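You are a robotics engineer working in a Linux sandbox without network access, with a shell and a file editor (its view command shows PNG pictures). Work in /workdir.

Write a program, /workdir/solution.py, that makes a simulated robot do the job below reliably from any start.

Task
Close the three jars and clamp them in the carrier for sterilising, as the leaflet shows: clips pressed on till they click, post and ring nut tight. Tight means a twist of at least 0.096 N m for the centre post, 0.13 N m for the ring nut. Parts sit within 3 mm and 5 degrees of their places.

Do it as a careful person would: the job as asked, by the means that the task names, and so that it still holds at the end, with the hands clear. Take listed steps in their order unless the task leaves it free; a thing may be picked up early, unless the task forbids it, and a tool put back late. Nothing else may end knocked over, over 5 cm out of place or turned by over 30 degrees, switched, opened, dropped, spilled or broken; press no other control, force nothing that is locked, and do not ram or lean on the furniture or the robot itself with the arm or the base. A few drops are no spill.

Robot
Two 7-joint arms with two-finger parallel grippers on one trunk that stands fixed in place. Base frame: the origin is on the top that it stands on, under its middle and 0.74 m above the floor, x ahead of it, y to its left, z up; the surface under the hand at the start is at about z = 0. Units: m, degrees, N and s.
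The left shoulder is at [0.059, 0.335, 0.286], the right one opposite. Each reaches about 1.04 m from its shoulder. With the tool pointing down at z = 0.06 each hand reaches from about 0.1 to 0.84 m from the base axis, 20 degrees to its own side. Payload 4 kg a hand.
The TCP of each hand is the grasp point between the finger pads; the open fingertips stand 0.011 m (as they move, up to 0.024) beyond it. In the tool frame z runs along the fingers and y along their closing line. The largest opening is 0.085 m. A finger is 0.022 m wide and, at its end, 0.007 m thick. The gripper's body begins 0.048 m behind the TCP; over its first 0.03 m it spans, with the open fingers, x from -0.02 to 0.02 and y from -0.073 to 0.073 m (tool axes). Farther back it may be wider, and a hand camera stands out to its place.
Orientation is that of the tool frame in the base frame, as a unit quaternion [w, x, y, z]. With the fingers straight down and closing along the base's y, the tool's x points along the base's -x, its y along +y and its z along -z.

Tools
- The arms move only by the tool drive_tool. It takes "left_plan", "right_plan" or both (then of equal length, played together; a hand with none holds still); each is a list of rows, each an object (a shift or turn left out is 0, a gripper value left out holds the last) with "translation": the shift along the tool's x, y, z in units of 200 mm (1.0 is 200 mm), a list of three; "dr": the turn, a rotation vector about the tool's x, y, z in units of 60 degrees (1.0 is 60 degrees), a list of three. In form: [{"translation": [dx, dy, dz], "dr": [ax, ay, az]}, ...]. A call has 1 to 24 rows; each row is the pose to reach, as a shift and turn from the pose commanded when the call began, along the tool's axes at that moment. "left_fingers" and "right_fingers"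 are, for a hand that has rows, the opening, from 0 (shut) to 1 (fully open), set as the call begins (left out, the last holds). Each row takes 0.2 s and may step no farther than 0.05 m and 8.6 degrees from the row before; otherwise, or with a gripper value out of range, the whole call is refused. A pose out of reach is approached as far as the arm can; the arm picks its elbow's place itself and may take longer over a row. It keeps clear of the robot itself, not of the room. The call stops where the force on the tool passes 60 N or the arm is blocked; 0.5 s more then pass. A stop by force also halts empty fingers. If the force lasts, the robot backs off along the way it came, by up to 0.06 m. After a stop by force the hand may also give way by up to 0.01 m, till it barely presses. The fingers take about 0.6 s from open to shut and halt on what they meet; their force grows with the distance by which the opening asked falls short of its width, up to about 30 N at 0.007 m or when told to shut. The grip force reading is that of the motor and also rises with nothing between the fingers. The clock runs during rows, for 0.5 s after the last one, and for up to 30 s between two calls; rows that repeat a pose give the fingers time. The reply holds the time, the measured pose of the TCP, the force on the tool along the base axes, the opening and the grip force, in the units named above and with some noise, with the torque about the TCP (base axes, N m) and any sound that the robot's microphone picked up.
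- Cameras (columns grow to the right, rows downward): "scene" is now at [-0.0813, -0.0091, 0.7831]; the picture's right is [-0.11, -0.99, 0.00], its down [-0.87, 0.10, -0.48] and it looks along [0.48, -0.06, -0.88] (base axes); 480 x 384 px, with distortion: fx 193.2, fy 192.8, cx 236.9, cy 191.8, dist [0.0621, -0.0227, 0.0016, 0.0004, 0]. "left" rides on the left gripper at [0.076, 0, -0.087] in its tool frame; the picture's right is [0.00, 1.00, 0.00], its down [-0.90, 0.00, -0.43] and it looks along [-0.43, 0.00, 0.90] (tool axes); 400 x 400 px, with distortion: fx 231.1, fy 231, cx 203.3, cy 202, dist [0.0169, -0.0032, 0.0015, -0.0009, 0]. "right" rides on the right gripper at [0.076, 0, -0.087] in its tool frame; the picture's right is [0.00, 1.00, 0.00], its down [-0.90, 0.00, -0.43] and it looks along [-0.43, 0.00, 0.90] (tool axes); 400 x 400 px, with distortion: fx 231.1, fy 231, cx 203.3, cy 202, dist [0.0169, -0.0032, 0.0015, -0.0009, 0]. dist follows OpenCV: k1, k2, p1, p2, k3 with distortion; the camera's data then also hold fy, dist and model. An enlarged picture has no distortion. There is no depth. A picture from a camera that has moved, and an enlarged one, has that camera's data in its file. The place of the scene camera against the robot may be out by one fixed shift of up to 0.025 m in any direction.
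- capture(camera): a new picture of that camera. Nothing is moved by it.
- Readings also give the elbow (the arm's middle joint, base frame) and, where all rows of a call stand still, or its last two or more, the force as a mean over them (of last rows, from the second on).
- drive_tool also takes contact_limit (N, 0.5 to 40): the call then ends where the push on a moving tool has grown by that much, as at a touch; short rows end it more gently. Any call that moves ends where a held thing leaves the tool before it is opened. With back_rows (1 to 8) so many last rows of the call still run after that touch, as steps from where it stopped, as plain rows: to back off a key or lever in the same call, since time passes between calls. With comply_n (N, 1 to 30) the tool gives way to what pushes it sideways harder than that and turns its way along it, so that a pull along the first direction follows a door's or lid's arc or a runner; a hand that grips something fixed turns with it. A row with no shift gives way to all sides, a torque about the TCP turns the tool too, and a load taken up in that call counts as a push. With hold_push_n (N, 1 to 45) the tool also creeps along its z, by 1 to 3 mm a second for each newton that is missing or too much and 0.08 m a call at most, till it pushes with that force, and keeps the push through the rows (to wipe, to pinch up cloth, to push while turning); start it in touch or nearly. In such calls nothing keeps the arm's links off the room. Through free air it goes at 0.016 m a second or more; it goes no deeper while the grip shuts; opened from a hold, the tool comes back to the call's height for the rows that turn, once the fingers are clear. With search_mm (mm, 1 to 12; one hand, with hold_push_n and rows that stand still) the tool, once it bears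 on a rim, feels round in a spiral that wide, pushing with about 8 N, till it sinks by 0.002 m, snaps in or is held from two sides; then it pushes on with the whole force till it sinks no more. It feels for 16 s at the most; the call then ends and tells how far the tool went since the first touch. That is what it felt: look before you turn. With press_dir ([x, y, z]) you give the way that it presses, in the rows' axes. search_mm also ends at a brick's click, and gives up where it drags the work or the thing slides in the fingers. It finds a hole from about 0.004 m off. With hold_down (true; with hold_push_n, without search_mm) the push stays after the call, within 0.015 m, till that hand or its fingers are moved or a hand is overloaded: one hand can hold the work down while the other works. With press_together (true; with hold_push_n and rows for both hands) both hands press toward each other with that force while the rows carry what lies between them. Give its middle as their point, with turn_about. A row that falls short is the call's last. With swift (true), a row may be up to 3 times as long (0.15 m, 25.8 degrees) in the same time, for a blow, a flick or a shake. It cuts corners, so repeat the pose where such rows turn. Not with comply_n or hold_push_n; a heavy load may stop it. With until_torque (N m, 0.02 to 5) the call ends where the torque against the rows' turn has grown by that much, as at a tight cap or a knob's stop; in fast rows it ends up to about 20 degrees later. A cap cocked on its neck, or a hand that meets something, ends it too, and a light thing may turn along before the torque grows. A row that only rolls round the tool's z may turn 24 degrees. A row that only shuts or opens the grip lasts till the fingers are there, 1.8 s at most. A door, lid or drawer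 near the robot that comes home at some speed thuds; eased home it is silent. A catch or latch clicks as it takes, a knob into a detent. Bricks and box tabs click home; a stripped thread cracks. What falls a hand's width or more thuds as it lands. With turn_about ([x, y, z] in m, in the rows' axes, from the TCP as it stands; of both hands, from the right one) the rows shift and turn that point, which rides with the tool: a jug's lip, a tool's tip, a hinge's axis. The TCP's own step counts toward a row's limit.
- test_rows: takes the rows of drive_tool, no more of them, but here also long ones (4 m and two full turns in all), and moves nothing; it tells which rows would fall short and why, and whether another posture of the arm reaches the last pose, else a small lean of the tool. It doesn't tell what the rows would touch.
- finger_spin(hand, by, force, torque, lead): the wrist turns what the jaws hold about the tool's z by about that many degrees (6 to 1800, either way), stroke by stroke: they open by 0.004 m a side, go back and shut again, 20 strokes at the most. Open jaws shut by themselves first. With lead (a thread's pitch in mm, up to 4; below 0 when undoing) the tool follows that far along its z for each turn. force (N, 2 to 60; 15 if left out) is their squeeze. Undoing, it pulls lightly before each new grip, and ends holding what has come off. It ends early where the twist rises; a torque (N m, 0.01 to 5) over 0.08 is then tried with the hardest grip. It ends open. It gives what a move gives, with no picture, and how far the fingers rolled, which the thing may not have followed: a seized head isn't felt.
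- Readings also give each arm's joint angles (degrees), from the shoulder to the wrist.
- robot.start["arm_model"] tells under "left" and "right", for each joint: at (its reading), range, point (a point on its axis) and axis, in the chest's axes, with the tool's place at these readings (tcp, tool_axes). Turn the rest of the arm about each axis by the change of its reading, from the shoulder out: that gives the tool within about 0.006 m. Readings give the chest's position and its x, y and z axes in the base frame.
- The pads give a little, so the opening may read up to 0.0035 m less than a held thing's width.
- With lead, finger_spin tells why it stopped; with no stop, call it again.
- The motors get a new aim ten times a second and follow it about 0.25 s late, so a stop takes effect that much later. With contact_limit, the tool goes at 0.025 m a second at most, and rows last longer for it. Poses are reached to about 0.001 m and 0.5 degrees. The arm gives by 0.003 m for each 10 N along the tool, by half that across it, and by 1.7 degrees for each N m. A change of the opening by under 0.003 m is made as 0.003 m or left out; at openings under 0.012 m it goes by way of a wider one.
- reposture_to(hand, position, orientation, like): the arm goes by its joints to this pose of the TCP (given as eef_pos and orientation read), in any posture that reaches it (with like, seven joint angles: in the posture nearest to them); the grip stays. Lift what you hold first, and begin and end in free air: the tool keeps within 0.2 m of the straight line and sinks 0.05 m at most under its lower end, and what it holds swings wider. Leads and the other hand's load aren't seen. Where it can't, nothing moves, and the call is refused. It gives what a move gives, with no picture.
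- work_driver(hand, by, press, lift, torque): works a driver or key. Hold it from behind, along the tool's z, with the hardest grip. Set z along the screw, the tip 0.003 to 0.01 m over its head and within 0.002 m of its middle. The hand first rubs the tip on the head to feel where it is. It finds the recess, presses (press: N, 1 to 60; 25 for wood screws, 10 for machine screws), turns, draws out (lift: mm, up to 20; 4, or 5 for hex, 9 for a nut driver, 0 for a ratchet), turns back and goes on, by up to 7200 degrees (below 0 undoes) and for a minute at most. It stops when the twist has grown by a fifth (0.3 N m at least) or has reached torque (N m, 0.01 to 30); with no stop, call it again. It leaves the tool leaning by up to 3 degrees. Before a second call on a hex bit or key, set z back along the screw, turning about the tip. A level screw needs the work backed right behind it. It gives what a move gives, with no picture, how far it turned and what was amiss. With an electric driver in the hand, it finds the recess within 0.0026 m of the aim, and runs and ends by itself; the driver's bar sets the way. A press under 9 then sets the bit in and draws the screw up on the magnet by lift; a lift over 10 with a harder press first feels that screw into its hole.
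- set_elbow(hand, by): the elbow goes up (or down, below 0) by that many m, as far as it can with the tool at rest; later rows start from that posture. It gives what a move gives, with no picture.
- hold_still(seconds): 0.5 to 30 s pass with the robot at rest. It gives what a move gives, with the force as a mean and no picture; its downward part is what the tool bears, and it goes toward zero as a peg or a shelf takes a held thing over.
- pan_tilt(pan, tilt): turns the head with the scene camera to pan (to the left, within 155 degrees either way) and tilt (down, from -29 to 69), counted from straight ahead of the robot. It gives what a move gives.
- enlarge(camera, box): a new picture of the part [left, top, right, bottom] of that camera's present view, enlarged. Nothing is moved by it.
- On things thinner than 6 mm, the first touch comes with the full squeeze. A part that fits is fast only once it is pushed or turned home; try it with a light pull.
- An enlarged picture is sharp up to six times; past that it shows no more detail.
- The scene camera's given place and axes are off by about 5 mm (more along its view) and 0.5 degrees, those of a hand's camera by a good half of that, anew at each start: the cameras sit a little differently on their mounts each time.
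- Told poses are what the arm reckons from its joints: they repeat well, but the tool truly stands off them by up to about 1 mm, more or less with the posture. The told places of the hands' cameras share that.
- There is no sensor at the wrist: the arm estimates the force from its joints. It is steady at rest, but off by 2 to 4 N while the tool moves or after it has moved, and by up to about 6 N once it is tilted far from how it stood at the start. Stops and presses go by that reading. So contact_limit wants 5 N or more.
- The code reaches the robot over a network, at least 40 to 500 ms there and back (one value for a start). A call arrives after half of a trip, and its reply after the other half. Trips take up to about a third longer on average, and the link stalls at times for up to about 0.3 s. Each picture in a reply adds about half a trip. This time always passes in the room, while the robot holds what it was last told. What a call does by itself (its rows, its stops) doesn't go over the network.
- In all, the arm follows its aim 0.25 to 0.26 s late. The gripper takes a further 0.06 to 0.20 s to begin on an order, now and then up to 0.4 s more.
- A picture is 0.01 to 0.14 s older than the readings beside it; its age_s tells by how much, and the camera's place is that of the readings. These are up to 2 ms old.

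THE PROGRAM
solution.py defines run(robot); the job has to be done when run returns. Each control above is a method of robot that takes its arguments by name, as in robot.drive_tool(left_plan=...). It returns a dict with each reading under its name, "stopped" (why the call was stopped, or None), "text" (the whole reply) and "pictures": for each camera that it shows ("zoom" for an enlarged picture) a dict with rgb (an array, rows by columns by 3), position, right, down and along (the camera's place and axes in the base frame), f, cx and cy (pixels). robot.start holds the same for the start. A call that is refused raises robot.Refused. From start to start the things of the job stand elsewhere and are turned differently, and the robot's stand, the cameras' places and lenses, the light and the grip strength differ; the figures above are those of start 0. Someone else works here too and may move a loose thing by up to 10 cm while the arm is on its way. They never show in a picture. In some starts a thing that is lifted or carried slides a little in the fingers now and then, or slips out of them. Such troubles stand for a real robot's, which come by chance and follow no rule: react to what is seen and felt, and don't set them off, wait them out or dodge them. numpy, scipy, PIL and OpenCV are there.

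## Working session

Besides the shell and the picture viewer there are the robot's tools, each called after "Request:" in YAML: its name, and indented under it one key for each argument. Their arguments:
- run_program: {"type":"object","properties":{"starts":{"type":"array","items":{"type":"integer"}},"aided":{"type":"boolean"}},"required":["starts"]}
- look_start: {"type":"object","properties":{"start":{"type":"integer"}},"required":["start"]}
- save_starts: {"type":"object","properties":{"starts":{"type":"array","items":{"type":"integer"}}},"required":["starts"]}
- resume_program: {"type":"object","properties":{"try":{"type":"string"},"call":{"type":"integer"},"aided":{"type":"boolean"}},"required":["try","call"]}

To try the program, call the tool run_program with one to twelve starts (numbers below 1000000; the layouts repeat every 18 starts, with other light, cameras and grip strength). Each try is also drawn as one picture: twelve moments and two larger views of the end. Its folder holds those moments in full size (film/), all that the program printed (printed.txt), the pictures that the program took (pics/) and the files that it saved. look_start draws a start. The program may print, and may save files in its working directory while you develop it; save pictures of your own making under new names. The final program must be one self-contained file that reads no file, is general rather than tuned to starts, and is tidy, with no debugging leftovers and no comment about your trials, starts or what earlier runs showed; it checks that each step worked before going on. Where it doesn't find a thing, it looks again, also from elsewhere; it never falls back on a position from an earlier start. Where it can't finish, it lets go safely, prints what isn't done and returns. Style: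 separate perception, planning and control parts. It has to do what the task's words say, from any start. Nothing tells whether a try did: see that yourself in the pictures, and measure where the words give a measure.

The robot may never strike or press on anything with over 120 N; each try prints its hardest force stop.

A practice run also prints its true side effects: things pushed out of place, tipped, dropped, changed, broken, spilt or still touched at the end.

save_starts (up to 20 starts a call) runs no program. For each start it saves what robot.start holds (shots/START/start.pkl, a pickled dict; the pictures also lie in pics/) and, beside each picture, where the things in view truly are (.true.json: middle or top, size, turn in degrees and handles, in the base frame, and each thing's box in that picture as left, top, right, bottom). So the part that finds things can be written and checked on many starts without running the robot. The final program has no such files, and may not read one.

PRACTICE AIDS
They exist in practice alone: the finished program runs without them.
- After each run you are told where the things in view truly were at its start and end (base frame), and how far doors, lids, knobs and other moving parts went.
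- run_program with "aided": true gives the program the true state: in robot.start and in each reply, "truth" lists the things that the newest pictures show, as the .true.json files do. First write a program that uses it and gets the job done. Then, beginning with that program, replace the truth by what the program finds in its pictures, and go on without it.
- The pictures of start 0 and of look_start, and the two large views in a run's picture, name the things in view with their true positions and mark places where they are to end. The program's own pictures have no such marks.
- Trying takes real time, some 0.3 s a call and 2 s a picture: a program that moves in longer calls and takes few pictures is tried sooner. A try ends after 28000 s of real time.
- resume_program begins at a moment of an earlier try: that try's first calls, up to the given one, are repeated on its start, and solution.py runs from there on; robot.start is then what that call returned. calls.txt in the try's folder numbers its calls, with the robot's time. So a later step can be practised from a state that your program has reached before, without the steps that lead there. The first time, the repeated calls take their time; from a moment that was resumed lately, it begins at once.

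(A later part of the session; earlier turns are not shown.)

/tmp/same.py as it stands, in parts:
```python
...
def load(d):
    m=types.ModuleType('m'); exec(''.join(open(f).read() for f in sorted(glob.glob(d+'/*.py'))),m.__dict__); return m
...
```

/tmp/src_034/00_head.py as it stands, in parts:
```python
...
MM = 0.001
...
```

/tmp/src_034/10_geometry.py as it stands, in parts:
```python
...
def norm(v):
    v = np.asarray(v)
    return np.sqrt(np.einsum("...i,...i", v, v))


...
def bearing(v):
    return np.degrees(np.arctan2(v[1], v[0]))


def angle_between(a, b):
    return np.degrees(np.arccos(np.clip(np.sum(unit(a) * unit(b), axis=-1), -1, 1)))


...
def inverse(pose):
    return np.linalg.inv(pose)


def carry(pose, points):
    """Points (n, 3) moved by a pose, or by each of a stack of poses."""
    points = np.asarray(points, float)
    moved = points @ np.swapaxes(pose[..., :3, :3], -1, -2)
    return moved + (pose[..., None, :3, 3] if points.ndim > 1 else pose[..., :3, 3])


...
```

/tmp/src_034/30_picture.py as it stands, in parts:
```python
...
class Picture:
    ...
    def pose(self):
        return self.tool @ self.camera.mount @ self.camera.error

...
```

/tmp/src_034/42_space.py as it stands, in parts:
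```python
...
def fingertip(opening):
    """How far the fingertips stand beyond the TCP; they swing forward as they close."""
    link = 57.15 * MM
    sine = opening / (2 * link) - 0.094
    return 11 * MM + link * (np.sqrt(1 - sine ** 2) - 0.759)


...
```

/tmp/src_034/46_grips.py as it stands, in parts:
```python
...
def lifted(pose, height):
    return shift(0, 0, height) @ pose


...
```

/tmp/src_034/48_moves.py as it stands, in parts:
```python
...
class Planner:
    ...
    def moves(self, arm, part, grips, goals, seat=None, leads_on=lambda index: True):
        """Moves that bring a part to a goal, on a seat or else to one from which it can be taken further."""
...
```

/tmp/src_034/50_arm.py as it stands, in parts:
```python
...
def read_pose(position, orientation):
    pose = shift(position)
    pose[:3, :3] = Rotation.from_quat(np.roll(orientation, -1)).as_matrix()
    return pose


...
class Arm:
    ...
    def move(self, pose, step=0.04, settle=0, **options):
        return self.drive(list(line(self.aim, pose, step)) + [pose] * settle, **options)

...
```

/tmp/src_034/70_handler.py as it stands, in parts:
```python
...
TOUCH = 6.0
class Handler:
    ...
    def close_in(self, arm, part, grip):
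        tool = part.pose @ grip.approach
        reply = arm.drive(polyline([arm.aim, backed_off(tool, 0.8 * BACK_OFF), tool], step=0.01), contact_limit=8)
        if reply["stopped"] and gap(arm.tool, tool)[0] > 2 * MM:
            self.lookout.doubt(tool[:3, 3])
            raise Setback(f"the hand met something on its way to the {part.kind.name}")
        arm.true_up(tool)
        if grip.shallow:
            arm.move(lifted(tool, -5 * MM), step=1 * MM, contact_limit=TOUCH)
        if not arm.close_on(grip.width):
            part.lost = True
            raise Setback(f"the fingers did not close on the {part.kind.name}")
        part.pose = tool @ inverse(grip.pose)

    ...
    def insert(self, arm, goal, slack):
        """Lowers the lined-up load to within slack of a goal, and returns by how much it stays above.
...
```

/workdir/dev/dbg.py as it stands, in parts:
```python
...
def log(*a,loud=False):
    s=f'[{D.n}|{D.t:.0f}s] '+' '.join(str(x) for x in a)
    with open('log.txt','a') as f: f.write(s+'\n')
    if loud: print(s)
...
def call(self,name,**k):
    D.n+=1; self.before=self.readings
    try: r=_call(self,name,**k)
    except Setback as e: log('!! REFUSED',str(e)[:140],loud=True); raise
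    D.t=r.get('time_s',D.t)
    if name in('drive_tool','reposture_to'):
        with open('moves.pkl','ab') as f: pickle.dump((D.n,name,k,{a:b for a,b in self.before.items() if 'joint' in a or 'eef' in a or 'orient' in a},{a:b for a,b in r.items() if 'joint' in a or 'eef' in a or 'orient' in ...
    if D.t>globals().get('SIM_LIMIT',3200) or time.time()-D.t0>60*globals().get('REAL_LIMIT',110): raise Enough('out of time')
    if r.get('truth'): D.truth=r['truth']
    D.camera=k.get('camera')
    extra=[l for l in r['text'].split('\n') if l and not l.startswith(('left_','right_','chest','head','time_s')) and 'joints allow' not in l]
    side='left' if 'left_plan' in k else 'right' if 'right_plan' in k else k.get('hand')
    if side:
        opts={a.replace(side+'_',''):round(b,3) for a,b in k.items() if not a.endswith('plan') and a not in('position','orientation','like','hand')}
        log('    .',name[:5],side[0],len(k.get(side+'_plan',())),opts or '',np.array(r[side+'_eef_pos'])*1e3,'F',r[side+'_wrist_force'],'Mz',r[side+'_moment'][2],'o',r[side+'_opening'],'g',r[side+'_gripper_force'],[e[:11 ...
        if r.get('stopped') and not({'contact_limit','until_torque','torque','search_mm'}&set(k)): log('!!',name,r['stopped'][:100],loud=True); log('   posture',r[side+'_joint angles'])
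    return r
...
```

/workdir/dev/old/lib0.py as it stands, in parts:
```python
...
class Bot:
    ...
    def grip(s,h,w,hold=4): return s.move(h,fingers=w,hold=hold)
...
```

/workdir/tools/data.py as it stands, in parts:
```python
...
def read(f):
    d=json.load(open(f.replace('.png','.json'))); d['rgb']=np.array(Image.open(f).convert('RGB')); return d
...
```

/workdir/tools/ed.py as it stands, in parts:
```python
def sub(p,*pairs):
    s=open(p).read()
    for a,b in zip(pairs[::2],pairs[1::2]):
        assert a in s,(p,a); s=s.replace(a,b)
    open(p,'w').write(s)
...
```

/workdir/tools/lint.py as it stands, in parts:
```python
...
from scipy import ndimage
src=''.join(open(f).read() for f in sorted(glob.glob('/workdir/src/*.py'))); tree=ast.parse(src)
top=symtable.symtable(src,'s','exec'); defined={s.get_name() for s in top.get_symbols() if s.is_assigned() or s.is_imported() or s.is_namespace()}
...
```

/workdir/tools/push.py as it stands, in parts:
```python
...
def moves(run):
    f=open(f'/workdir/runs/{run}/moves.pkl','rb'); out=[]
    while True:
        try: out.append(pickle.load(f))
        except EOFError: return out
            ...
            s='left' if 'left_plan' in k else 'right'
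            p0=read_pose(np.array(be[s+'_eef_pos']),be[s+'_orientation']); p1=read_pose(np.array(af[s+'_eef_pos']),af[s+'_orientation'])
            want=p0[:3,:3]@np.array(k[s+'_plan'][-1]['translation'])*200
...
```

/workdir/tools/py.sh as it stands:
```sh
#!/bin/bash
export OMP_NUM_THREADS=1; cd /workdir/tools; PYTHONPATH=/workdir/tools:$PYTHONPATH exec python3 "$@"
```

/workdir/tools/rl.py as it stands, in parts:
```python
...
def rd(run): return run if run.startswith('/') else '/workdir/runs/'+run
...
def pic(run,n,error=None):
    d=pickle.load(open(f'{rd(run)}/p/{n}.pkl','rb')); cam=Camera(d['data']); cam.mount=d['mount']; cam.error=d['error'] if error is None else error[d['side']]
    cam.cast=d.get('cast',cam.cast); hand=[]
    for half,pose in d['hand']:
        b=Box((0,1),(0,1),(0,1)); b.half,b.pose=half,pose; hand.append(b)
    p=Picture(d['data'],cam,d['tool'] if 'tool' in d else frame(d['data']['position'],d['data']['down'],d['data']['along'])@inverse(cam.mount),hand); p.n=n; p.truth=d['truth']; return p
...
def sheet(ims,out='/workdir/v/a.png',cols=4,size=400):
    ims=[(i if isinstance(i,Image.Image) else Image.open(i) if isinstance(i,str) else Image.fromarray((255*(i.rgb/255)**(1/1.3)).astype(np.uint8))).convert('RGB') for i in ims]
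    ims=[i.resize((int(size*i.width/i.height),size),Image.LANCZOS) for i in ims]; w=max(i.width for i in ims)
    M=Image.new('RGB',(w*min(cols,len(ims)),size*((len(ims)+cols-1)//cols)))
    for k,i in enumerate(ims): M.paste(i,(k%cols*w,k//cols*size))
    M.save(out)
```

```bash
cd /workdir && for s in 127 130 108 139 131; do grep -B9 "CLEAR HAND.*did not close" runs/034_start$s/log.txt | grep -E "fit |cl|contact|fingers: 0|'fingers': 0|CLEAR" | cut -c1-190 | tail -5; echo; done
```

```text
[696|1408s]     . drive l 5 {'contact_limit': 6.0} [359.  199.6  38.3] F [-1.3, 0.8, -0.9] Mz 0.23 o 0.0216 g 0.1 
[697|1409s]     . drive l 1 {'fingers': 0.0} [359.5 199.8  40.2] F [-0.2, 1.9, 3.3] Mz 0.09 o 0.0 g 28.2 
[698|1411s]     . drive l 1 {'fingers': 0.253} [359.5 199.7  40.6] F [0.4, 1.6, -1.7] Mz 0.09 o 0.022 g 0.1 
[699|1413s] pick SETBACK the fingers did not close on the seal
[699|1413s] CLEAR HAND <run_path>.Setback: the fingers did not close on the seal

[676|1197s]     . drive l 5 {'contact_limit': 6.0} [428.9  48.   38.6] F [-1.5, 0.8, 0.4] Mz 0.05 o 0.0213 g 0.0 
[677|1199s]     . drive l 1 {'fingers': 0.0} [429.   47.8  40.5] F [-1.9, 1.3, 2.5] Mz 0.04 o 0.0 g 28.9 
[678|1200s]     . drive l 1 {'fingers': 0.253} [428.4  48.4  38.4] F [-0.8, 0.2, 0.2] Mz 0.05 o 0.0219 g 0.1 
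[679|1201s] pick SETBACK the fingers did not close on the seal
[679|1201s] CLEAR HAND <run_path>.Setback: the fingers did not close on the seal

[467|825s]     . drive l 7 {'contact_limit': 8} [241.7 225.   41.7] F [-0.7, -0.3, 2.0] Mz -0.07 o 0.0221 g 0.0 
[470|828s]     . drive l 1 {'fingers': 0.0} [241.1 225.2  40.9] F [-2.4, -1.4, 2.7] Mz -0.07 o 0.0 g 26.2 
[471|829s]     . drive l 1 {'fingers': 0.259} [241.6 225.5  41. ] F [-1.6, -0.1, 0.6] Mz -0.03 o 0.0221 g 0.0 
[472|831s] pick SETBACK the fingers did not close on the seal
[472|831s] CLEAR HAND <run_path>.Setback: the fingers did not close on the seal

[620|1162s]     . drive r 7 {'contact_limit': 8} [ 340.1 -314.7   37.9] F [-0.3, -1.4, 2.0] Mz -0.13 o 0.0261 g 0.0 
[622|1165s]     . drive r 1 {'fingers': 0.0} [ 340.2 -314.6   38.2] F [-0.1, -1.3, 2.2] Mz -0.12 o 0.0 g 29.2 
[623|1166s]     . drive r 1 {'fingers': 0.306} [ 340.2 -314.6   38.2] F [-0.1, -1.4, 2.2] Mz -0.13 o 0.0261 g 0.0 
[624|1168s] pick SETBACK the fingers did not close on the clip
[624|1168s] CLEAR HAND <run_path>.Setback: the fingers did not close on the clip

[875|1438s]     . drive r 7 {'contact_limit': 8} [ 225.2 -237.2   34.6] F [0.0, 0.3, -0.3] Mz -0.01 o 0.0737 g 0.0 
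[877|1440s]     . drive r 1 {'fingers': 0.546} [ 225.5 -237.    34.7] F [-0.2, 0.2, -0.1] Mz -0.01 o 0.0464 g 0.1 
[878|1441s]     . drive r 1 {'fingers': 0.864} [ 225.6 -237.    34.6] F [-0.2, 0.2, -0.4] Mz -0.01 o 0.0737 g 0.1 
[879|1442s] pick SETBACK the fingers did not close on the lid
[879|1442s] CLEAR HAND <run_path>.Setback: the fingers did not close on the lid
```

```bash
cd /workdir && export OMP_NUM_THREADS=1; cat > tools/miss.py <<'EOF'
from rl import *
import re
run=sys.argv[1]
M={}; f=open(rd(run)+'/moves.pkl','rb')
try:
    while True:
        c,name,k,b,a=pickle.load(f); M[c]=(k,a)
except EOFError: pass
L=open(rd(run)+'/log.txt').read().split('\n')
fits=sorted((int(f.split('fit')[-1].split('_')[0]),f) for f in glob.glob(rd(run)+'/p/fit*_seal.pkl') if 'held' not in f)
closes=[(int(l[1:l.index('|')]),float(l.split(' o ')[1].split()[0])) for l,p in zip(L[1:],L) if "'fingers': 0.0}" in l and "'contact_limit': 6.0" in p]
for n,o in closes:
    c,fn=max(x for x in fits if x[0]<n)
    if n-c>7: continue
    d=pickle.load(open(fn,'rb')); k,a=M[n-1]; side='left' if 'left_plan' in k else 'right'
    tool=read_pose(a[side+'_eef_pos'],a[side+'_orientation']); pose=lifted(d['pose'],d['guess'][2,3]-d['pose'][2,3])
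    T=inverse(pose)@tool; t=fingertip(0.01)
    C=carry(T,np.array([[x,y,t] for y in(-.011,.011) for x in(-.011,.011)]))*1e3
    mid=carry(T,t*Z)*1e3
    print(n,'o%.1f'%(o*1e3),'tilt %.0f'%angle_between(pose[:3,2],Z),'mid r%.1f a%.0f z%.1f'%(norm(mid[:2]),bearing(mid),mid[2]),'corners r',norm(C[:,:2]),'z',C[:,2],'slope y %.0f'%np.degrees(np.arcsin(T[2,1])),'wz %.0f'%(carry(tool,t*Z)[2]*1e3))
EOF
for s in 132 127 129 130 131; do echo $s; tools/py.sh miss.py 034_start$s; done; cat > /tmp/v.py <<'EOF'
import sys; sys.path.insert(0,'/workdir/tools')
from rl import *
sheet([pic('034_start132',n) for n in (685,688,691,695)],cols=4,size=380)
EOF
python3 /tmp/v.py
```

```text
132
627 o10.1 tilt 0 mid r44.4 a-1 z-0.8 corners r [34.9 56.3 35.4 56.6] z [-0.8 -0.8 -0.8 -0.8] slope y 0 wz 9
680 o0.0 tilt 48 mid r25.5 a-171 z-1.9 corners r [39.1 36.9 20.5 15.9] z [-1.9 -1.9 -1.9 -2. ] slope y -0 wz 31
699 o0.0 tilt 22 mid r26.1 a-171 z-0.0 corners r [37.1 39.9 15.9 21.5] z [ 1.   0.3 -0.4 -1.1] slope y -4 wz 22
719 o0.0 tilt 23 mid r25.5 a170 z0.1 corners r [21.1 15.4 39.3 36.6] z [ 0.3  1.2 -1.  -0. ] slope y -3 wz 25
739 o0.0 tilt 22 mid r27.3 a-150 z0.2 corners r [22.2 17.7 40.6 38.5] z [-1.9 -2.4  2.8  2.3] slope y 12 wz 18
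759 o0.0 tilt 23 mid r25.6 a149 z0.5 corners r [36.5 39.4 15.2 21.4] z [ 0.  -0.9  1.8  0.9] slope y 5 wz 26
781 o0.0 tilt 22 mid r25.0 a127 z0.4 corners r [21.9 14.1 39.  35.2] z [ 2.8  2.4 -1.7 -2.1] slope y -12 wz 29
800 o0.0 tilt 22 mid r25.7 a169 z0.3 corners r [21.3 15.5 39.6 36.8] z [-0.5  0.2  0.3  1. ] slope y 2 wz 23
828 o0.0 tilt 22 mid r25.2 a150 z-0.2 corners r [36.1 39.1 14.9 21.1] z [-0.7 -1.4  1.   0.3] slope y 5 wz 25
847 o0.0 tilt 22 mid r27.3 a-171 z-0.1 corners r [38.3 40.9 17.3 22.5] z [ 1.7  1.8 -2.1 -2. ] slope y -10 wz 19
866 o0.0 tilt 22 mid r26.3 a-28 z0.0 corners r [16.2 21.7 37.4 40.1] z [-1.  -1.5  1.5  1. ] slope y 7 wz 21
886 o0.0 tilt 22 mid r26.2 a-29 z0.1 corners r [39.8 37.4 21.3 16.4] z [ 1.2  1.6 -1.4 -1. ] slope y -7 wz 20
905 o0.0 tilt 22 mid r26.4 a-28 z-0.4 corners r [40.  37.4 21.6 16.5] z [ 1.3  1.5 -2.3 -2.1] slope y -9 wz 19
127
627 o7.6 tilt 11 mid r25.9 a165 z-0.6 corners r [36.1 40.1 14.5 22.5] z [-3.   0.7 -2.   1.7] slope y 3 wz 17
656 o9.9 tilt 0 mid r44.7 a-0 z-0.6 corners r [35.4 56.7 35.4 56.7] z [-0.6 -0.6 -0.6 -0.5] slope y 0 wz 9
697 o0.0 tilt 9 mid r25.9 a134 z-0.8 corners r [15.  22.  36.5 39.9] z [-3.   1.3 -3.   1.4] slope y 0 wz 15
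718 o7.1 tilt 13 mid r26.3 a-153 z-1.2 corners r [22.3 15.4 40.3 36.9] z [ 0.4 -2.3 -0.  -2.7] slope y -1 wz 17
748 o9.9 tilt 0 mid r44.0 a0 z2.1 corners r [55.7 35.1 55.7 35.1] z [ 4.9 -0.8  4.9 -0.8] slope y -0 wz 12
790 o7.1 tilt 9 mid r26.5 a156 z-0.2 corners r [40.7 36.6 23.2 14.8] z [ 1.5 -2.5  2.2 -1.9] slope y 2 wz 17
818 o9.9 tilt 0 mid r43.9 a0 z2.0 corners r [55.5 34.9 55.6 35.1] z [ 4.8 -0.9  4.8 -0.9] slope y 0 wz 12
129
641 o7.7 tilt 11 mid r26.8 a28 z-0.3 corners r [22.3 16.3 40.5 37.7] z [ 0.9 -3.1  2.5 -1.4] slope y 4 wz 14
679 o9.9 tilt 0 mid r44.9 a2 z-0.6 corners r [36.  57.2 35.3 56.7] z [-0.6 -0.5 -0.6 -0.6] slope y -0 wz 9
782 o6.7 tilt 11 mid r26.5 a74 z-0.5 corners r [40.7 36.8 22.9 15.1] z [ 0.8 -2.9  1.9 -1.9] slope y 3 wz 17
873 o9.3 tilt 0 mid r24.4 a-141 z-0.8 corners r [17.7 17.  37.3 36.9] z [-0.8 -0.9 -0.7 -0.8] slope y 0 wz 9
904 o9.9 tilt 0 mid r44.3 a1 z2.0 corners r [55.9 35.2 56.1 35.6] z [ 4.8 -0.9  4.9 -0.9] slope y 0 wz 12
130
637 o10.0 tilt 0 mid r43.7 a0 z2.3 corners r [55.4 34.8 55.4 34.8] z [ 5.1 -0.5  5.  -0.6] slope y -0 wz 12
677 o0.0 tilt 10 mid r26.3 a106 z-0.8 corners r [36.8 40.4 15.2 22.6] z [-2.8  1.3 -2.8  1.2] slope y -0 wz 15
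696 o7.3 tilt 10 mid r26.9 a-46 z-0.9 corners r [15.7 22.9 37.4 40.9] z [-2.9  1.2 -2.9  1.2] slope y 0 wz 15
729 o10.0 tilt 0 mid r44.1 a0 z2.2 corners r [55.8 35.2 55.8 35.2] z [ 5.  -0.7  5.  -0.7] slope y -0 wz 12
774 o7.3 tilt 11 mid r25.9 a66 z0.5 corners r [22.1 14.9 39.9 36.5] z [ 2.2 -1.4  2.4 -1.3] slope y 0 wz 17
802 o10.0 tilt 0 mid r43.5 a-0 z2.3 corners r [55.2 34.6 55.2 34.6] z [ 5.1 -0.5  5.  -0.6] slope y -0 wz 12
131
601 o6.2 tilt 9 mid r26.7 a-125 z-0.7 corners r [40.9 37.  23.1 15.3] z [ 1.4 -2.8  1.5 -2.7] slope y 0 wz 15
631 o10.1 tilt 0 mid r44.7 a0 z-0.8 corners r [35.6 56.9 35.4 56.7] z [-0.8 -0.7 -0.8 -0.8] slope y -0 wz 9
686 o9.4 tilt 21 mid r25.7 a72 z-0.4 corners r [39.7 36.5 21.8 15.1] z [-0.9 -0.7 -0.1  0.2] slope y 2 wz 24
715 o10.1 tilt 0 mid r44.3 a1 z-0.9 corners r [56.2 34.8 56.5 35.3] z [-0.8 -0.9 -0.9 -0.9] slope y -0 wz 9
755 o7.4 tilt 9 mid r26.3 a27 z-0.6 corners r [22.1 15.6 40.1 37.1] z [ 0.8 -3.7  2.5 -2. ] slope y 4 wz 13
783 o10.1 tilt 0 mid r44.3 a0 z2.1 corners r [56.  35.4 56.  35.4] z [ 4.9 -0.6  4.8 -0.7] slope y -0 wz 12
```

View /workdir/v/a.png

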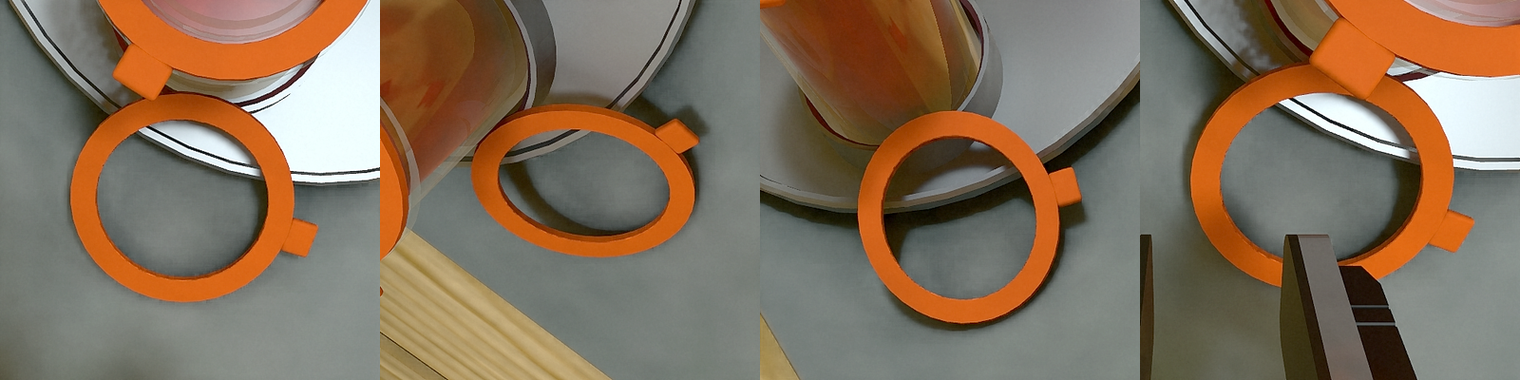

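```bash
cd /workdir && export OMP_NUM_THREADS=1; cat > /tmp/e3.py <<'EOF'
import sys; sys.path.insert(0,'/workdir/tools')
from ed import *
S='/workdir/src/'
sub(S+'70_handler.py','arm.move(lifted(tool, -5 * MM), step=1 * MM, contact_limit=TOUCH)','arm.move(lifted(tool, -5 * MM if grip.seats else -9 * MM), step=1 * MM, contact_limit=TOUCH)')
EOF
python3 /tmp/e3.py; cat src/00_head.py src/30_picture.py src/34_search.py src/44_views.py
```

```text
"""Closes three jars and clamps them in the sterilising carrier.

The steps follow the leaflet: centre post, jars, seals, lids, clips, holder, ring nut.
Lengths are in metres and angles in degrees; a pose is a 4 x 4 matrix in the base frame.
"""
import contextlib
import copy
import functools
import itertools

import cv2
import numpy as np
from scipy import ndimage
from scipy.spatial import ConvexHull
from scipy.spatial.transform import Rotation

MM = 0.001
X, Y, Z = np.eye(3)


class Setback(Exception):
    """A step did not work out, but may be tried again."""


class Unreachable(Setback):
    """There is no free way to a pose."""


def persist(step, *arguments, tries=3):
    """Takes a step, and takes it again if it does not work out."""
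    for _ in range(tries - 1):
        with contextlib.suppress(Setback):
            return step(*arguments)
    return step(*arguments)


# ======================================================================================
# Perception: pictures
# ======================================================================================

CLEAR_EDGE = 5.0
EDGE_DIRECTIONS = 12


class Camera:
    """A camera; error is the move from its told place to its true one, cast the colour that it gives to grey."""

    def __init__(self, data, tool=np.eye(4)):
        self.error, self.cast = np.eye(4), np.ones(3, np.float32)
        self.f, self.centre = data["f"], np.array([data["cx"], data["cy"]])
        self.size = np.array(data["rgb"].shape[1::-1])
        self.mount = inverse(tool) @ frame(data["position"], data["down"], data["along"])

    def window(self, tool, target, radius):
        """The box to enlarge so that it shows a ball, as nearly as the field of view allows."""
        seen = carry(inverse(tool @ self.mount @ self.error), target)
        depth = max(seen[2], radius)
        share = np.clip(2 * self.f * radius * max(norm(seen), depth) / depth ** 2 / self.size.min(), 1 / 6, 1)
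        size = np.ceil(share * self.size)
        corner = np.clip(np.round(self.centre + self.f * seen[:2] / depth - size / 2), 0, self.size - size)
        return [int(v) for v in (*corner, *(corner + size))]


class Picture:
    """An enlarged, and so undistorted, picture. tool is the pose of the hand that took it, and hand its solids."""

    def __init__(self, data, camera, tool=np.eye(4), hand=()):
        self.camera, self.tool, self.hand = camera, tool, hand
        self.rgb = np.asarray(data["rgb"], np.float32)
        self.f, self.centre = data["f"], np.array([data["cx"], data["cy"]])
        self.size = np.array(self.rgb.shape[1::-1])

    @property
    def pose(self):
        return self.tool @ self.camera.mount @ self.camera.error

    def tones(self):
        """Brightness, red over green and yellow over blue, all as logarithms."""
        return np.log(self.rgb + 12) @ np.float32([[1 / 3, 1, 0.5], [1 / 3, -1, 0.5], [1 / 3, 0, -1]])

    def slopes(self):
        """The structure tensor (xx, xy, yy) of the tones, in units of the picture's grain."""
        smooth = cv2.GaussianBlur(self.tones, (0, 0), 0.9)
        across, down = (cv2.Sobel(smooth, -1, *order, scale=1 / 8) for order in ((1, 0), (0, 1)))
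        grain = np.maximum(np.percentile(np.hypot(across, down), 35, axis=(0, 1)), 0.002).astype(np.float32)
        across, down = across / grain, down / grain
        return np.dstack([(a * b).sum(-1) for a, b in ((across, across), (across, down), (down, down))])

    def contrast(self, pixels, normals):
        """The strength of edges at pixels (n, m, 2) that run square to normals (n, 2)."""
        xx, xy, yy = np.moveaxis(cv2.remap(self.slopes, pixels.astype(np.float32), None, cv2.INTER_CUBIC), -1, 0)
        nx, ny = normals.T[..., None]
        across = nx * nx * xx + 2 * nx * ny * xy + ny * ny * yy
        return np.sqrt(np.maximum(across - 1.5 * (xx + yy - across), 0))

    def edge_maps(self, reach):
        """For each of some directions, how clearly an edge with that normal stands out within reach pixels."""
        xx, xy, yy = np.moveaxis(self.slopes, -1, 0)
        total, maps = xx + yy + 1e-6, []
        disc = cv2.getStructuringElement(cv2.MORPH_ELLIPSE, (2 * reach + 1,) * 2)
        for nx, ny in np.float32([heading(180 * k / EDGE_DIRECTIONS)[:2] for k in range(EDGE_DIRECTIONS)]):
            aligned = (nx * nx * xx + 2 * nx * ny * xy + ny * ny * yy) / total
            near = cv2.dilate(aligned ** 6 * total / (total + CLEAR_EDGE ** 2), disc)
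            maps.append(cv2.GaussianBlur(near, (0, 0), reach / 2) - cv2.blur(near, (10 * reach + 21,) * 2))
        return np.stack(maps)

    def colour_map(self, hue, spread, least):
        balanced = cv2.GaussianBlur(self.rgb, (0, 0), 1) / self.camera.cast
        hues, saturations, _ = np.moveaxis(cv2.cvtColor(balanced, cv2.COLOR_RGB2HSV), -1, 0)
        return np.exp(-0.5 * (wrap(hues - hue) / spread) ** 2) * np.clip(4 * saturations / least - 3, 0, 1)

    def colours_at(self, points):
        pixels = self.project(points)
        columns, rows = pixels[self.inside(pixels)].astype(int).T
        return self.rgb[rows, columns]

    def project(self, points, pose=None):
        pose = self.pose if pose is None else pose
        seen = (points - pose[:3, 3]) @ pose[:3, :3]
        return self.centre + self.f * seen[..., :2] / np.maximum(seen[..., 2:], 1e-3)

    def inside(self, pixels, border=2):
        return ((pixels > border) & (pixels < self.size - 1 - border)).all(-1)


def colour_cast(pictures, board):
    """The colour in which some pictures of one camera show the grey board."""
    points = carry(board, grid(*(ticks(low, high, 0.01) for low, high in BOARD.extents[:2]), (BOARD_TOP,)))
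    colours = np.concatenate([picture.colours_at(points) for picture in pictures]) + 1
    return np.median(colours / colours.mean(1, keepdims=True), axis=0)


def hidden(points, eye, solids, reach=0.12):
    """Whether any of the solids lies on the first stretch of the way from each point to the eye."""
    if not len(solids):
        return np.zeros(len(points), bool)
    way, gone = unit(eye - points), np.full(len(points), 0.6 * MM)
    length, blocked = np.minimum(norm(eye - points) - 0.03, reach), np.zeros(len(points), bool)
    for _ in range(40):
        live = np.flatnonzero(~blocked & (gone < length))
        if not len(live):
            break
        free = nearest(solids, points[live] + gone[live, None] * way[live])
        blocked[live] = free < -0.1 * MM
        gone[live] += np.maximum(free, 0) + 0.7 * MM
    return blocked


# ======================================================================================
# Perception: searching pictures for a part
# ======================================================================================

PATCH = 0.08


def ball_directions(count):
    height = ticks(-1, 1, 2 / count)
    angle = np.pi * (3 - np.sqrt(5)) * np.arange(count)
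    return np.c_[np.sqrt(1 - height ** 2)[:, None] * np.c_[np.cos(angle), np.sin(angle)], height]


def thinned(items, count):
    return items[np.linspace(0, len(items) - 1, count).astype(int)]


def stretches(features, count):
    """Weights (count, n) that average over groups of like rows, the groups being grown from far-apart seeds."""
    seeds = [features[norm(features - features.mean(0)).argmax()]]
    while len(seeds) < count:
        seeds.append(features[norm(features[:, None] - np.array(seeds)).min(1).argmax()])
    for _ in range(4):
        weights = np.exp(-(norm(features - np.array(seeds)[:, None]) / 0.3) ** 2) + 1e-12
        weights /= weights.sum(0)
        weights /= weights.sum(1, keepdims=True)
        seeds = weights @ features
    return weights


class Template:
    """For each side from which a kind may be seen, a sample of the edges that show, sorted into stretches."""

    SIDES = ball_directions(150)
    STRETCHES = 7

    def __init__(self, kind):
        eyes = kind.middle + 0.3 * self.SIDES[:, None]
        points, tangents = outline(kind.edges, np.eye(4), eyes)
        shows = norm(np.cross(tangents, unit(points - eyes))) > 0.6
        shows[shows] = ~hidden(points[shows], np.broadcast_to(eyes, points.shape)[shows], kind.opaque)
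        self.kind, self.weights = kind, []
        self.samples = np.array([thinned(np.flatnonzero(row), 64) for row in shows])
        for side, seen, sample in zip(self.SIDES, points, self.samples):
            flat = frame(kind.middle, Z, side)[:3, :2]
            doubled = 2 * np.arctan2(*(tangents[sample] @ flat).T)
            features = np.c_[seen[sample] @ flat / kind.radius, 0.4 * np.cos(doubled), 0.4 * np.sin(doubled)]
            self.weights.append(stretches(features, self.STRETCHES))
        self.weights = np.array(self.weights)
        inner = grid(*(ticks(low, high, 2.5 * MM) for low, high in kind.extents))
        self.core = thinned(inner[nearest(kind.opaque or kind.solids, inner) < -0.7 * MM], 23) if kind.colour else None

    def project(self, poses, picture):
        """For each pose the edge points that show, the directions of their normals, and the stretches' weights."""
        eye = picture.pose[:3, 3]
        towards = np.einsum("nji,nj->ni", poses[:, :3, :3], eye - carry(poses, self.kind.middle))
        sides = (towards @ self.SIDES.T).argmax(1)
        points, tangents = outline(self.kind.edges[self.samples[sides]], poses, eye)
        along = picture.project(points + MM * tangents) - picture.project(points)
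        normals = np.round(np.arctan2(along[..., 0], -along[..., 1]) / np.pi * EDGE_DIRECTIONS)
        return points, normals.astype(np.int32) % EDGE_DIRECTIONS, self.weights[sides]


@functools.cache
def template(kind):
    return Template(kind)


def weighted_samples(picture, maps, points, layers, weights, shifts):
    """Sums (poses, sums, shifts) over what some layers of maps hold where shifted points show in a picture."""
    maps[:, [0, -1]] = maps[:, :, [0, -1]] = 0
    points = np.float32(carry(inverse(picture.pose), points))[..., None]
    moves = np.float32(shifts @ picture.pose[:3, :3]).T
    sums, (_, height, width) = [], maps.shape
    for batch in np.array_split(np.arange(len(points)), len(points) * len(shifts) // 2000 + 1):
        scale = np.float32(picture.f) / np.maximum(points[batch, :, 2] + moves[2], 0.01)
        column, row = (np.clip((points[batch, :, k] + moves[k]) * scale + np.float32(picture.centre[k] + 0.5),
                               0, size - 1).astype(np.int32) for k, size in enumerate((width, height)))
        sums.append(np.float32(weights[batch]) @ maps.take((layers[batch, :, None] * height + row) * width + column))
    return np.concatenate(sums)


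class Scan:
    """Rates many poses of a part at once, by its colour and by the edges within a tolerance of its outline."""

    def __init__(self, pictures, tolerance):
        self.edges, self.colours = {}, {}
        for picture in pictures:
            distance = (picture.pose[2, 3] - 0.02) / max(-picture.pose[2, 2], 0.5)
            self.edges[picture] = picture.edge_maps(max(1, round(tolerance * picture.f / distance)))

    def blank(self, part):
        """Disregards what the pictures show within the outline of a part."""
        for solid, (picture, maps) in itertools.product(part.placed(part.kind.solids), self.edges.items()):
            points = solid.surface(0.01)
            if (carry(inverse(picture.pose), points)[:, 2] > 0.02).all():
                covered = np.zeros(maps.shape[1:], np.uint8)
                cv2.fillConvexPoly(covered, cv2.convexHull(picture.project(points).astype(np.int32)), 1)
                maps[:, cv2.dilate(covered, np.ones((7, 7))) > 0] = 0

    def edge_share(self, kind, poses, shifts, picture):
        """How much of the outline shows; a stretch that is missing altogether counts heavily."""
        shares = weighted_samples(picture, self.edges[picture], *template(kind).project(poses, picture), shifts)
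        return np.exp(np.log(np.maximum(shares, 0) + 0.03).mean(1)) - 0.03

    def colour_share(self, kind, poses, shifts, picture):
        if (picture, kind.colour) not in self.colours:
            self.colours[picture, kind.colour] = picture.colour_map(*kind.colour)[None]
        points = carry(poses, template(kind).core)
        layers = np.zeros(points.shape[:2], np.int32)
        return weighted_samples(picture, self.colours[picture, kind.colour], points, layers,
                                layers[:, None] + 1 / layers.shape[1], shifts)[:, 0]

    def rate(self, kind, poses, shifts):
        """The rating of each pose, moved by each shift."""
        total, views = np.zeros((len(poses), len(shifts))), np.zeros(len(shifts))
        middles = carry(poses, kind.middle).mean(0) + shifts
        around = middles + 0.8 * kind.radius * np.array([X, Y, -X, -Y])[:, None]
        for picture in self.edges:
            weight = picture.inside(picture.project(around)).mean(0) ** 3
            in_view = weight > 0.1
            if in_view.any():
                rating = self.edge_share(kind, poses, shifts[in_view], picture)
                if kind.colour:
                    rating += 0.3 * self.colour_share(kind, poses, shifts[in_view], picture)
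                total[:, in_view] += weight[in_view] * rating
                views += weight * in_view
        return total / np.maximum(views, 0.4)


@functools.cache
def attitudes(kind, leans=(0,)):
    """Poses of a kind in all its rests and turns, with its middle above the origin and its foot at z = 0."""
    poses = []
    for rest in kind.rests:
        level = inverse(frame(np.zeros(3), np.cross(rest, X + 0.1 * Y), rest)) @ shift(-kind.middle)
        span = norm(np.cross(kind.hull - kind.middle, rest)).max()
        for yaw in ticks(0, kind.period if abs(rest[2]) == 1 else 360, np.degrees(7 * MM / span)):
            poses += [turn(heading(yaw + way), lean) @ turn(Z, yaw) @ level
                      for lean in leans for way in range(0, 360, 45 if lean else 360)]
    poses = np.array(poses)
    poses[:, 2, 3] -= carry(poses, kind.hull)[..., 2].min(1)
    return poses


def difference(kind, a, b):
    """How far two poses of a kind differ, as far as its shape lets one tell."""
    return nearest(kind.solids, carry(inverse(a) @ b, kind.outline)).max()


def coincide(kind, a, b):
    """Whether two poses of a kind can only be those of one and the same part."""
    return difference(kind, a, b) < 4 * MM or nearest(kind.solids, carry(inverse(a) @ b, kind.middle)) < -8 * MM


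def peaks(kind, scan, poses, shifts, count, apart):
    """The best rated of some poses and shifts, none of them like a better one."""
    ratings = scan.rate(kind, poses, shifts)
    found = []
    for index in np.argsort(-ratings.max(1))[:30 * count]:
        pose = shift(shifts[ratings[index].argmax()]) @ poses[index]
        if len(found) < count and all(difference(kind, pose, other) > apart for other in found):
            found.append(pose)
    return found


def polished(kind, scan, pose):
    """Climbs from a pose to a better rated one nearby; gives the rating and that pose."""
    for step in (2.5 * MM, 1.5 * MM, 1.0 * MM):
        middle, moves = carry(pose, kind.middle), grid(*[(-1, 0, 1)] * 3)
        poses = np.tile(np.eye(4), (len(moves), 1, 1))
        poses[:, :3, :3] = Rotation.from_rotvec(1.5 * step / kind.radius * moves).as_matrix()
        poses = shift(middle) @ poses @ shift(-middle) @ pose
        ratings = scan.rate(kind, poses, step * moves)
        best = np.unravel_index(ratings.argmax(), ratings.shape)
        pose = shift(step * moves[best[1]]) @ poses[best[0]]
    return ratings.max(), pose


def guesses(kind, point, pictures, spread=0.014):
    """Likely poses of a kind that rests in any attitude near a point: (rating, pose), the best first."""
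    across = ticks(-spread, spread, 3.5 * MM)
    rough = peaks(kind, Scan(pictures, 2.2 * MM), shift(point) @ attitudes(kind, (0, 13, 26)),
                  grid(across, across, (-5 * MM, 0, 5 * MM)), 12, 3 * MM)
    scan = Scan(pictures, 1.0 * MM)
    return sorted((polished(kind, scan, pose) for pose in rough), key=lambda guess: -guess[0])


def clarity(fit):
    """How well a fit shows the part itself, and not just edges of other things: about 1 where it is there."""
    scan, here = Scan([trace.picture for trace in fit.traces], 0.6 * MM), (fit.kind, fit.pose[None], np.zeros((1, 3)))
    if not scan.edges:
        return 0.0
    share = np.mean([scan.edge_share(*here, picture) for picture in scan.edges])
    colour = np.mean([scan.colour_share(*here, picture) for picture in scan.edges]) if fit.kind.colour else 1
    return np.sqrt(fit.score * max(share, 0)) * min(1, colour / 0.3) / {JAR: 0.27, LID: 0.4}.get(fit.kind, 0.5)


def best_fit(kind, point, pictures, blockers=()):
    """The best fit of a kind that rests in any attitude near a point.

    A jar's filling looks alike from both ends and its glass is faint, so it is also tried the other way round.
    """
    def best(poses):
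        fits = [Fit(kind, pose, pictures, reaches=Fit.REACHES[1:], blockers=blockers) for pose in poses]
        return max(fits, key=lambda fit: fit.score)

    fit = best(pose for _, pose in guesses(kind, point, pictures)[:3])
    return best([fit.pose, fit.pose @ JAR_REVERSED]) if kind is JAR else fit


def sightings(kind, scan, places, leans=(0,)):
    """Where in the square patches round some places a kind may lie: (rating, pose), the best first."""
    across = ticks(-PATCH / 2, PATCH / 2, 3.4 * MM)
    shifts, poses, found = grid(across, across, (0,)), attitudes(kind, leans), []
    for place in places:
        ratings = scan.rate(kind, shift(place) @ poses, shifts)
        best = ratings.max(0).reshape(len(across), -1)
        for index in np.flatnonzero((best == ndimage.maximum_filter(best, 7)) & (best > 0.1)):
            found.append((best.flat[index], shift(place + shifts[index]) @ poses[ratings[:, index].argmax()]))
    return sorted(found, key=lambda sighting: -sighting[0])


# ======================================================================================
# Planning: views
# ======================================================================================

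def slanted(azimuth, tilt):
    """The direction that leans from the vertical by tilt, towards azimuth."""
    return np.cos(np.radians(tilt)) * Z + np.sin(np.radians(tilt)) * heading(azimuth)


DIRECTIONS = np.array([Z] + [slanted(azimuth, tilt) for tilt, step in ((14, 45), (28, 30), (42, 30))
                             for azimuth in range(0, 360, step)])


def from_above(directions):
    return 5 * angle_between(directions, Z)


def apart_from(used):
    """A cost of viewing directions that prefers those far from the ones already used."""
    def cost(directions):
        return 7 * np.maximum(0, 48 - angle_between(directions[:, None], np.array(used)).min(1))
    return cost if len(used) else from_above


def view_poses(arm, target, radius, height, direction_cost=from_above, yaws=range(0, 360, 30)):
    """Tool poses from which the camera, a height above a ball, sees it clear of the fingers, the best first."""
    half = np.degrees(np.arctan(radius / height))
    aims = [turn(X, -up) @ turn(Y, -aside) @ inverse(arm.camera.mount)
            for up in {min(25, 39 - half), max(half - 5, 0)} for aside in ((0, 17, -17) if half < 20 else (0,))]
    space = arm.router.space
    others = [solid for part in space.standing() if norm(part.middle() - target) > 0.03
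              for solid in part.placed(part.kind.solids)]
    rim = target + 0.5 * radius * np.array([X, Y, -X, -Y, 0 * Z])
    blocked = [hidden(rim, target + height / direction[2] * direction, others, 0.2).mean() for direction in DIRECTIONS]
    poses, costs = [], []
    for direction, cost in zip(DIRECTIONS, direction_cost(DIRECTIONS) + 200 * np.array(blocked)):
        for yaw in yaws:
            poses += [frame(target + height / direction[2] * direction, heading(yaw), -direction) @ aim for aim in aims]
            costs += [cost] * len(aims)
    poses = np.array(poses)
    costs = np.array(costs) + 1.5 * np.maximum(0, angle_between(poses[:, :3, 2], -Z) - 20)
    order = np.argsort(costs + 0.7 * turns_between(poses, arm.aim) + 100 * norm(poses[:, :3, 3] - arm.aim[:3, 3]))
    possible = (arm.kinematics.within_reach(poses) & space.in_booth(poses[:, :3, 3])
                & (arm.load.lowest(poses) > space.clutter() + 0.015))
    order = order[possible[order]]
    for batch in np.array_split(order, len(order) // 30 + 1):
        batch = batch[space.hand_room(poses[batch], arm.load) > 0.02] if len(batch) else batch
        efforts = np.array([easiest(arm.router.stances(pose), arm.posture)[0] for pose in poses[batch]])
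        ranked = np.argsort(0.7 * efforts + costs[batch])[:3]
        yield from (poses[batch[index]] for index in ranked if np.isfinite(efforts[index]))
```

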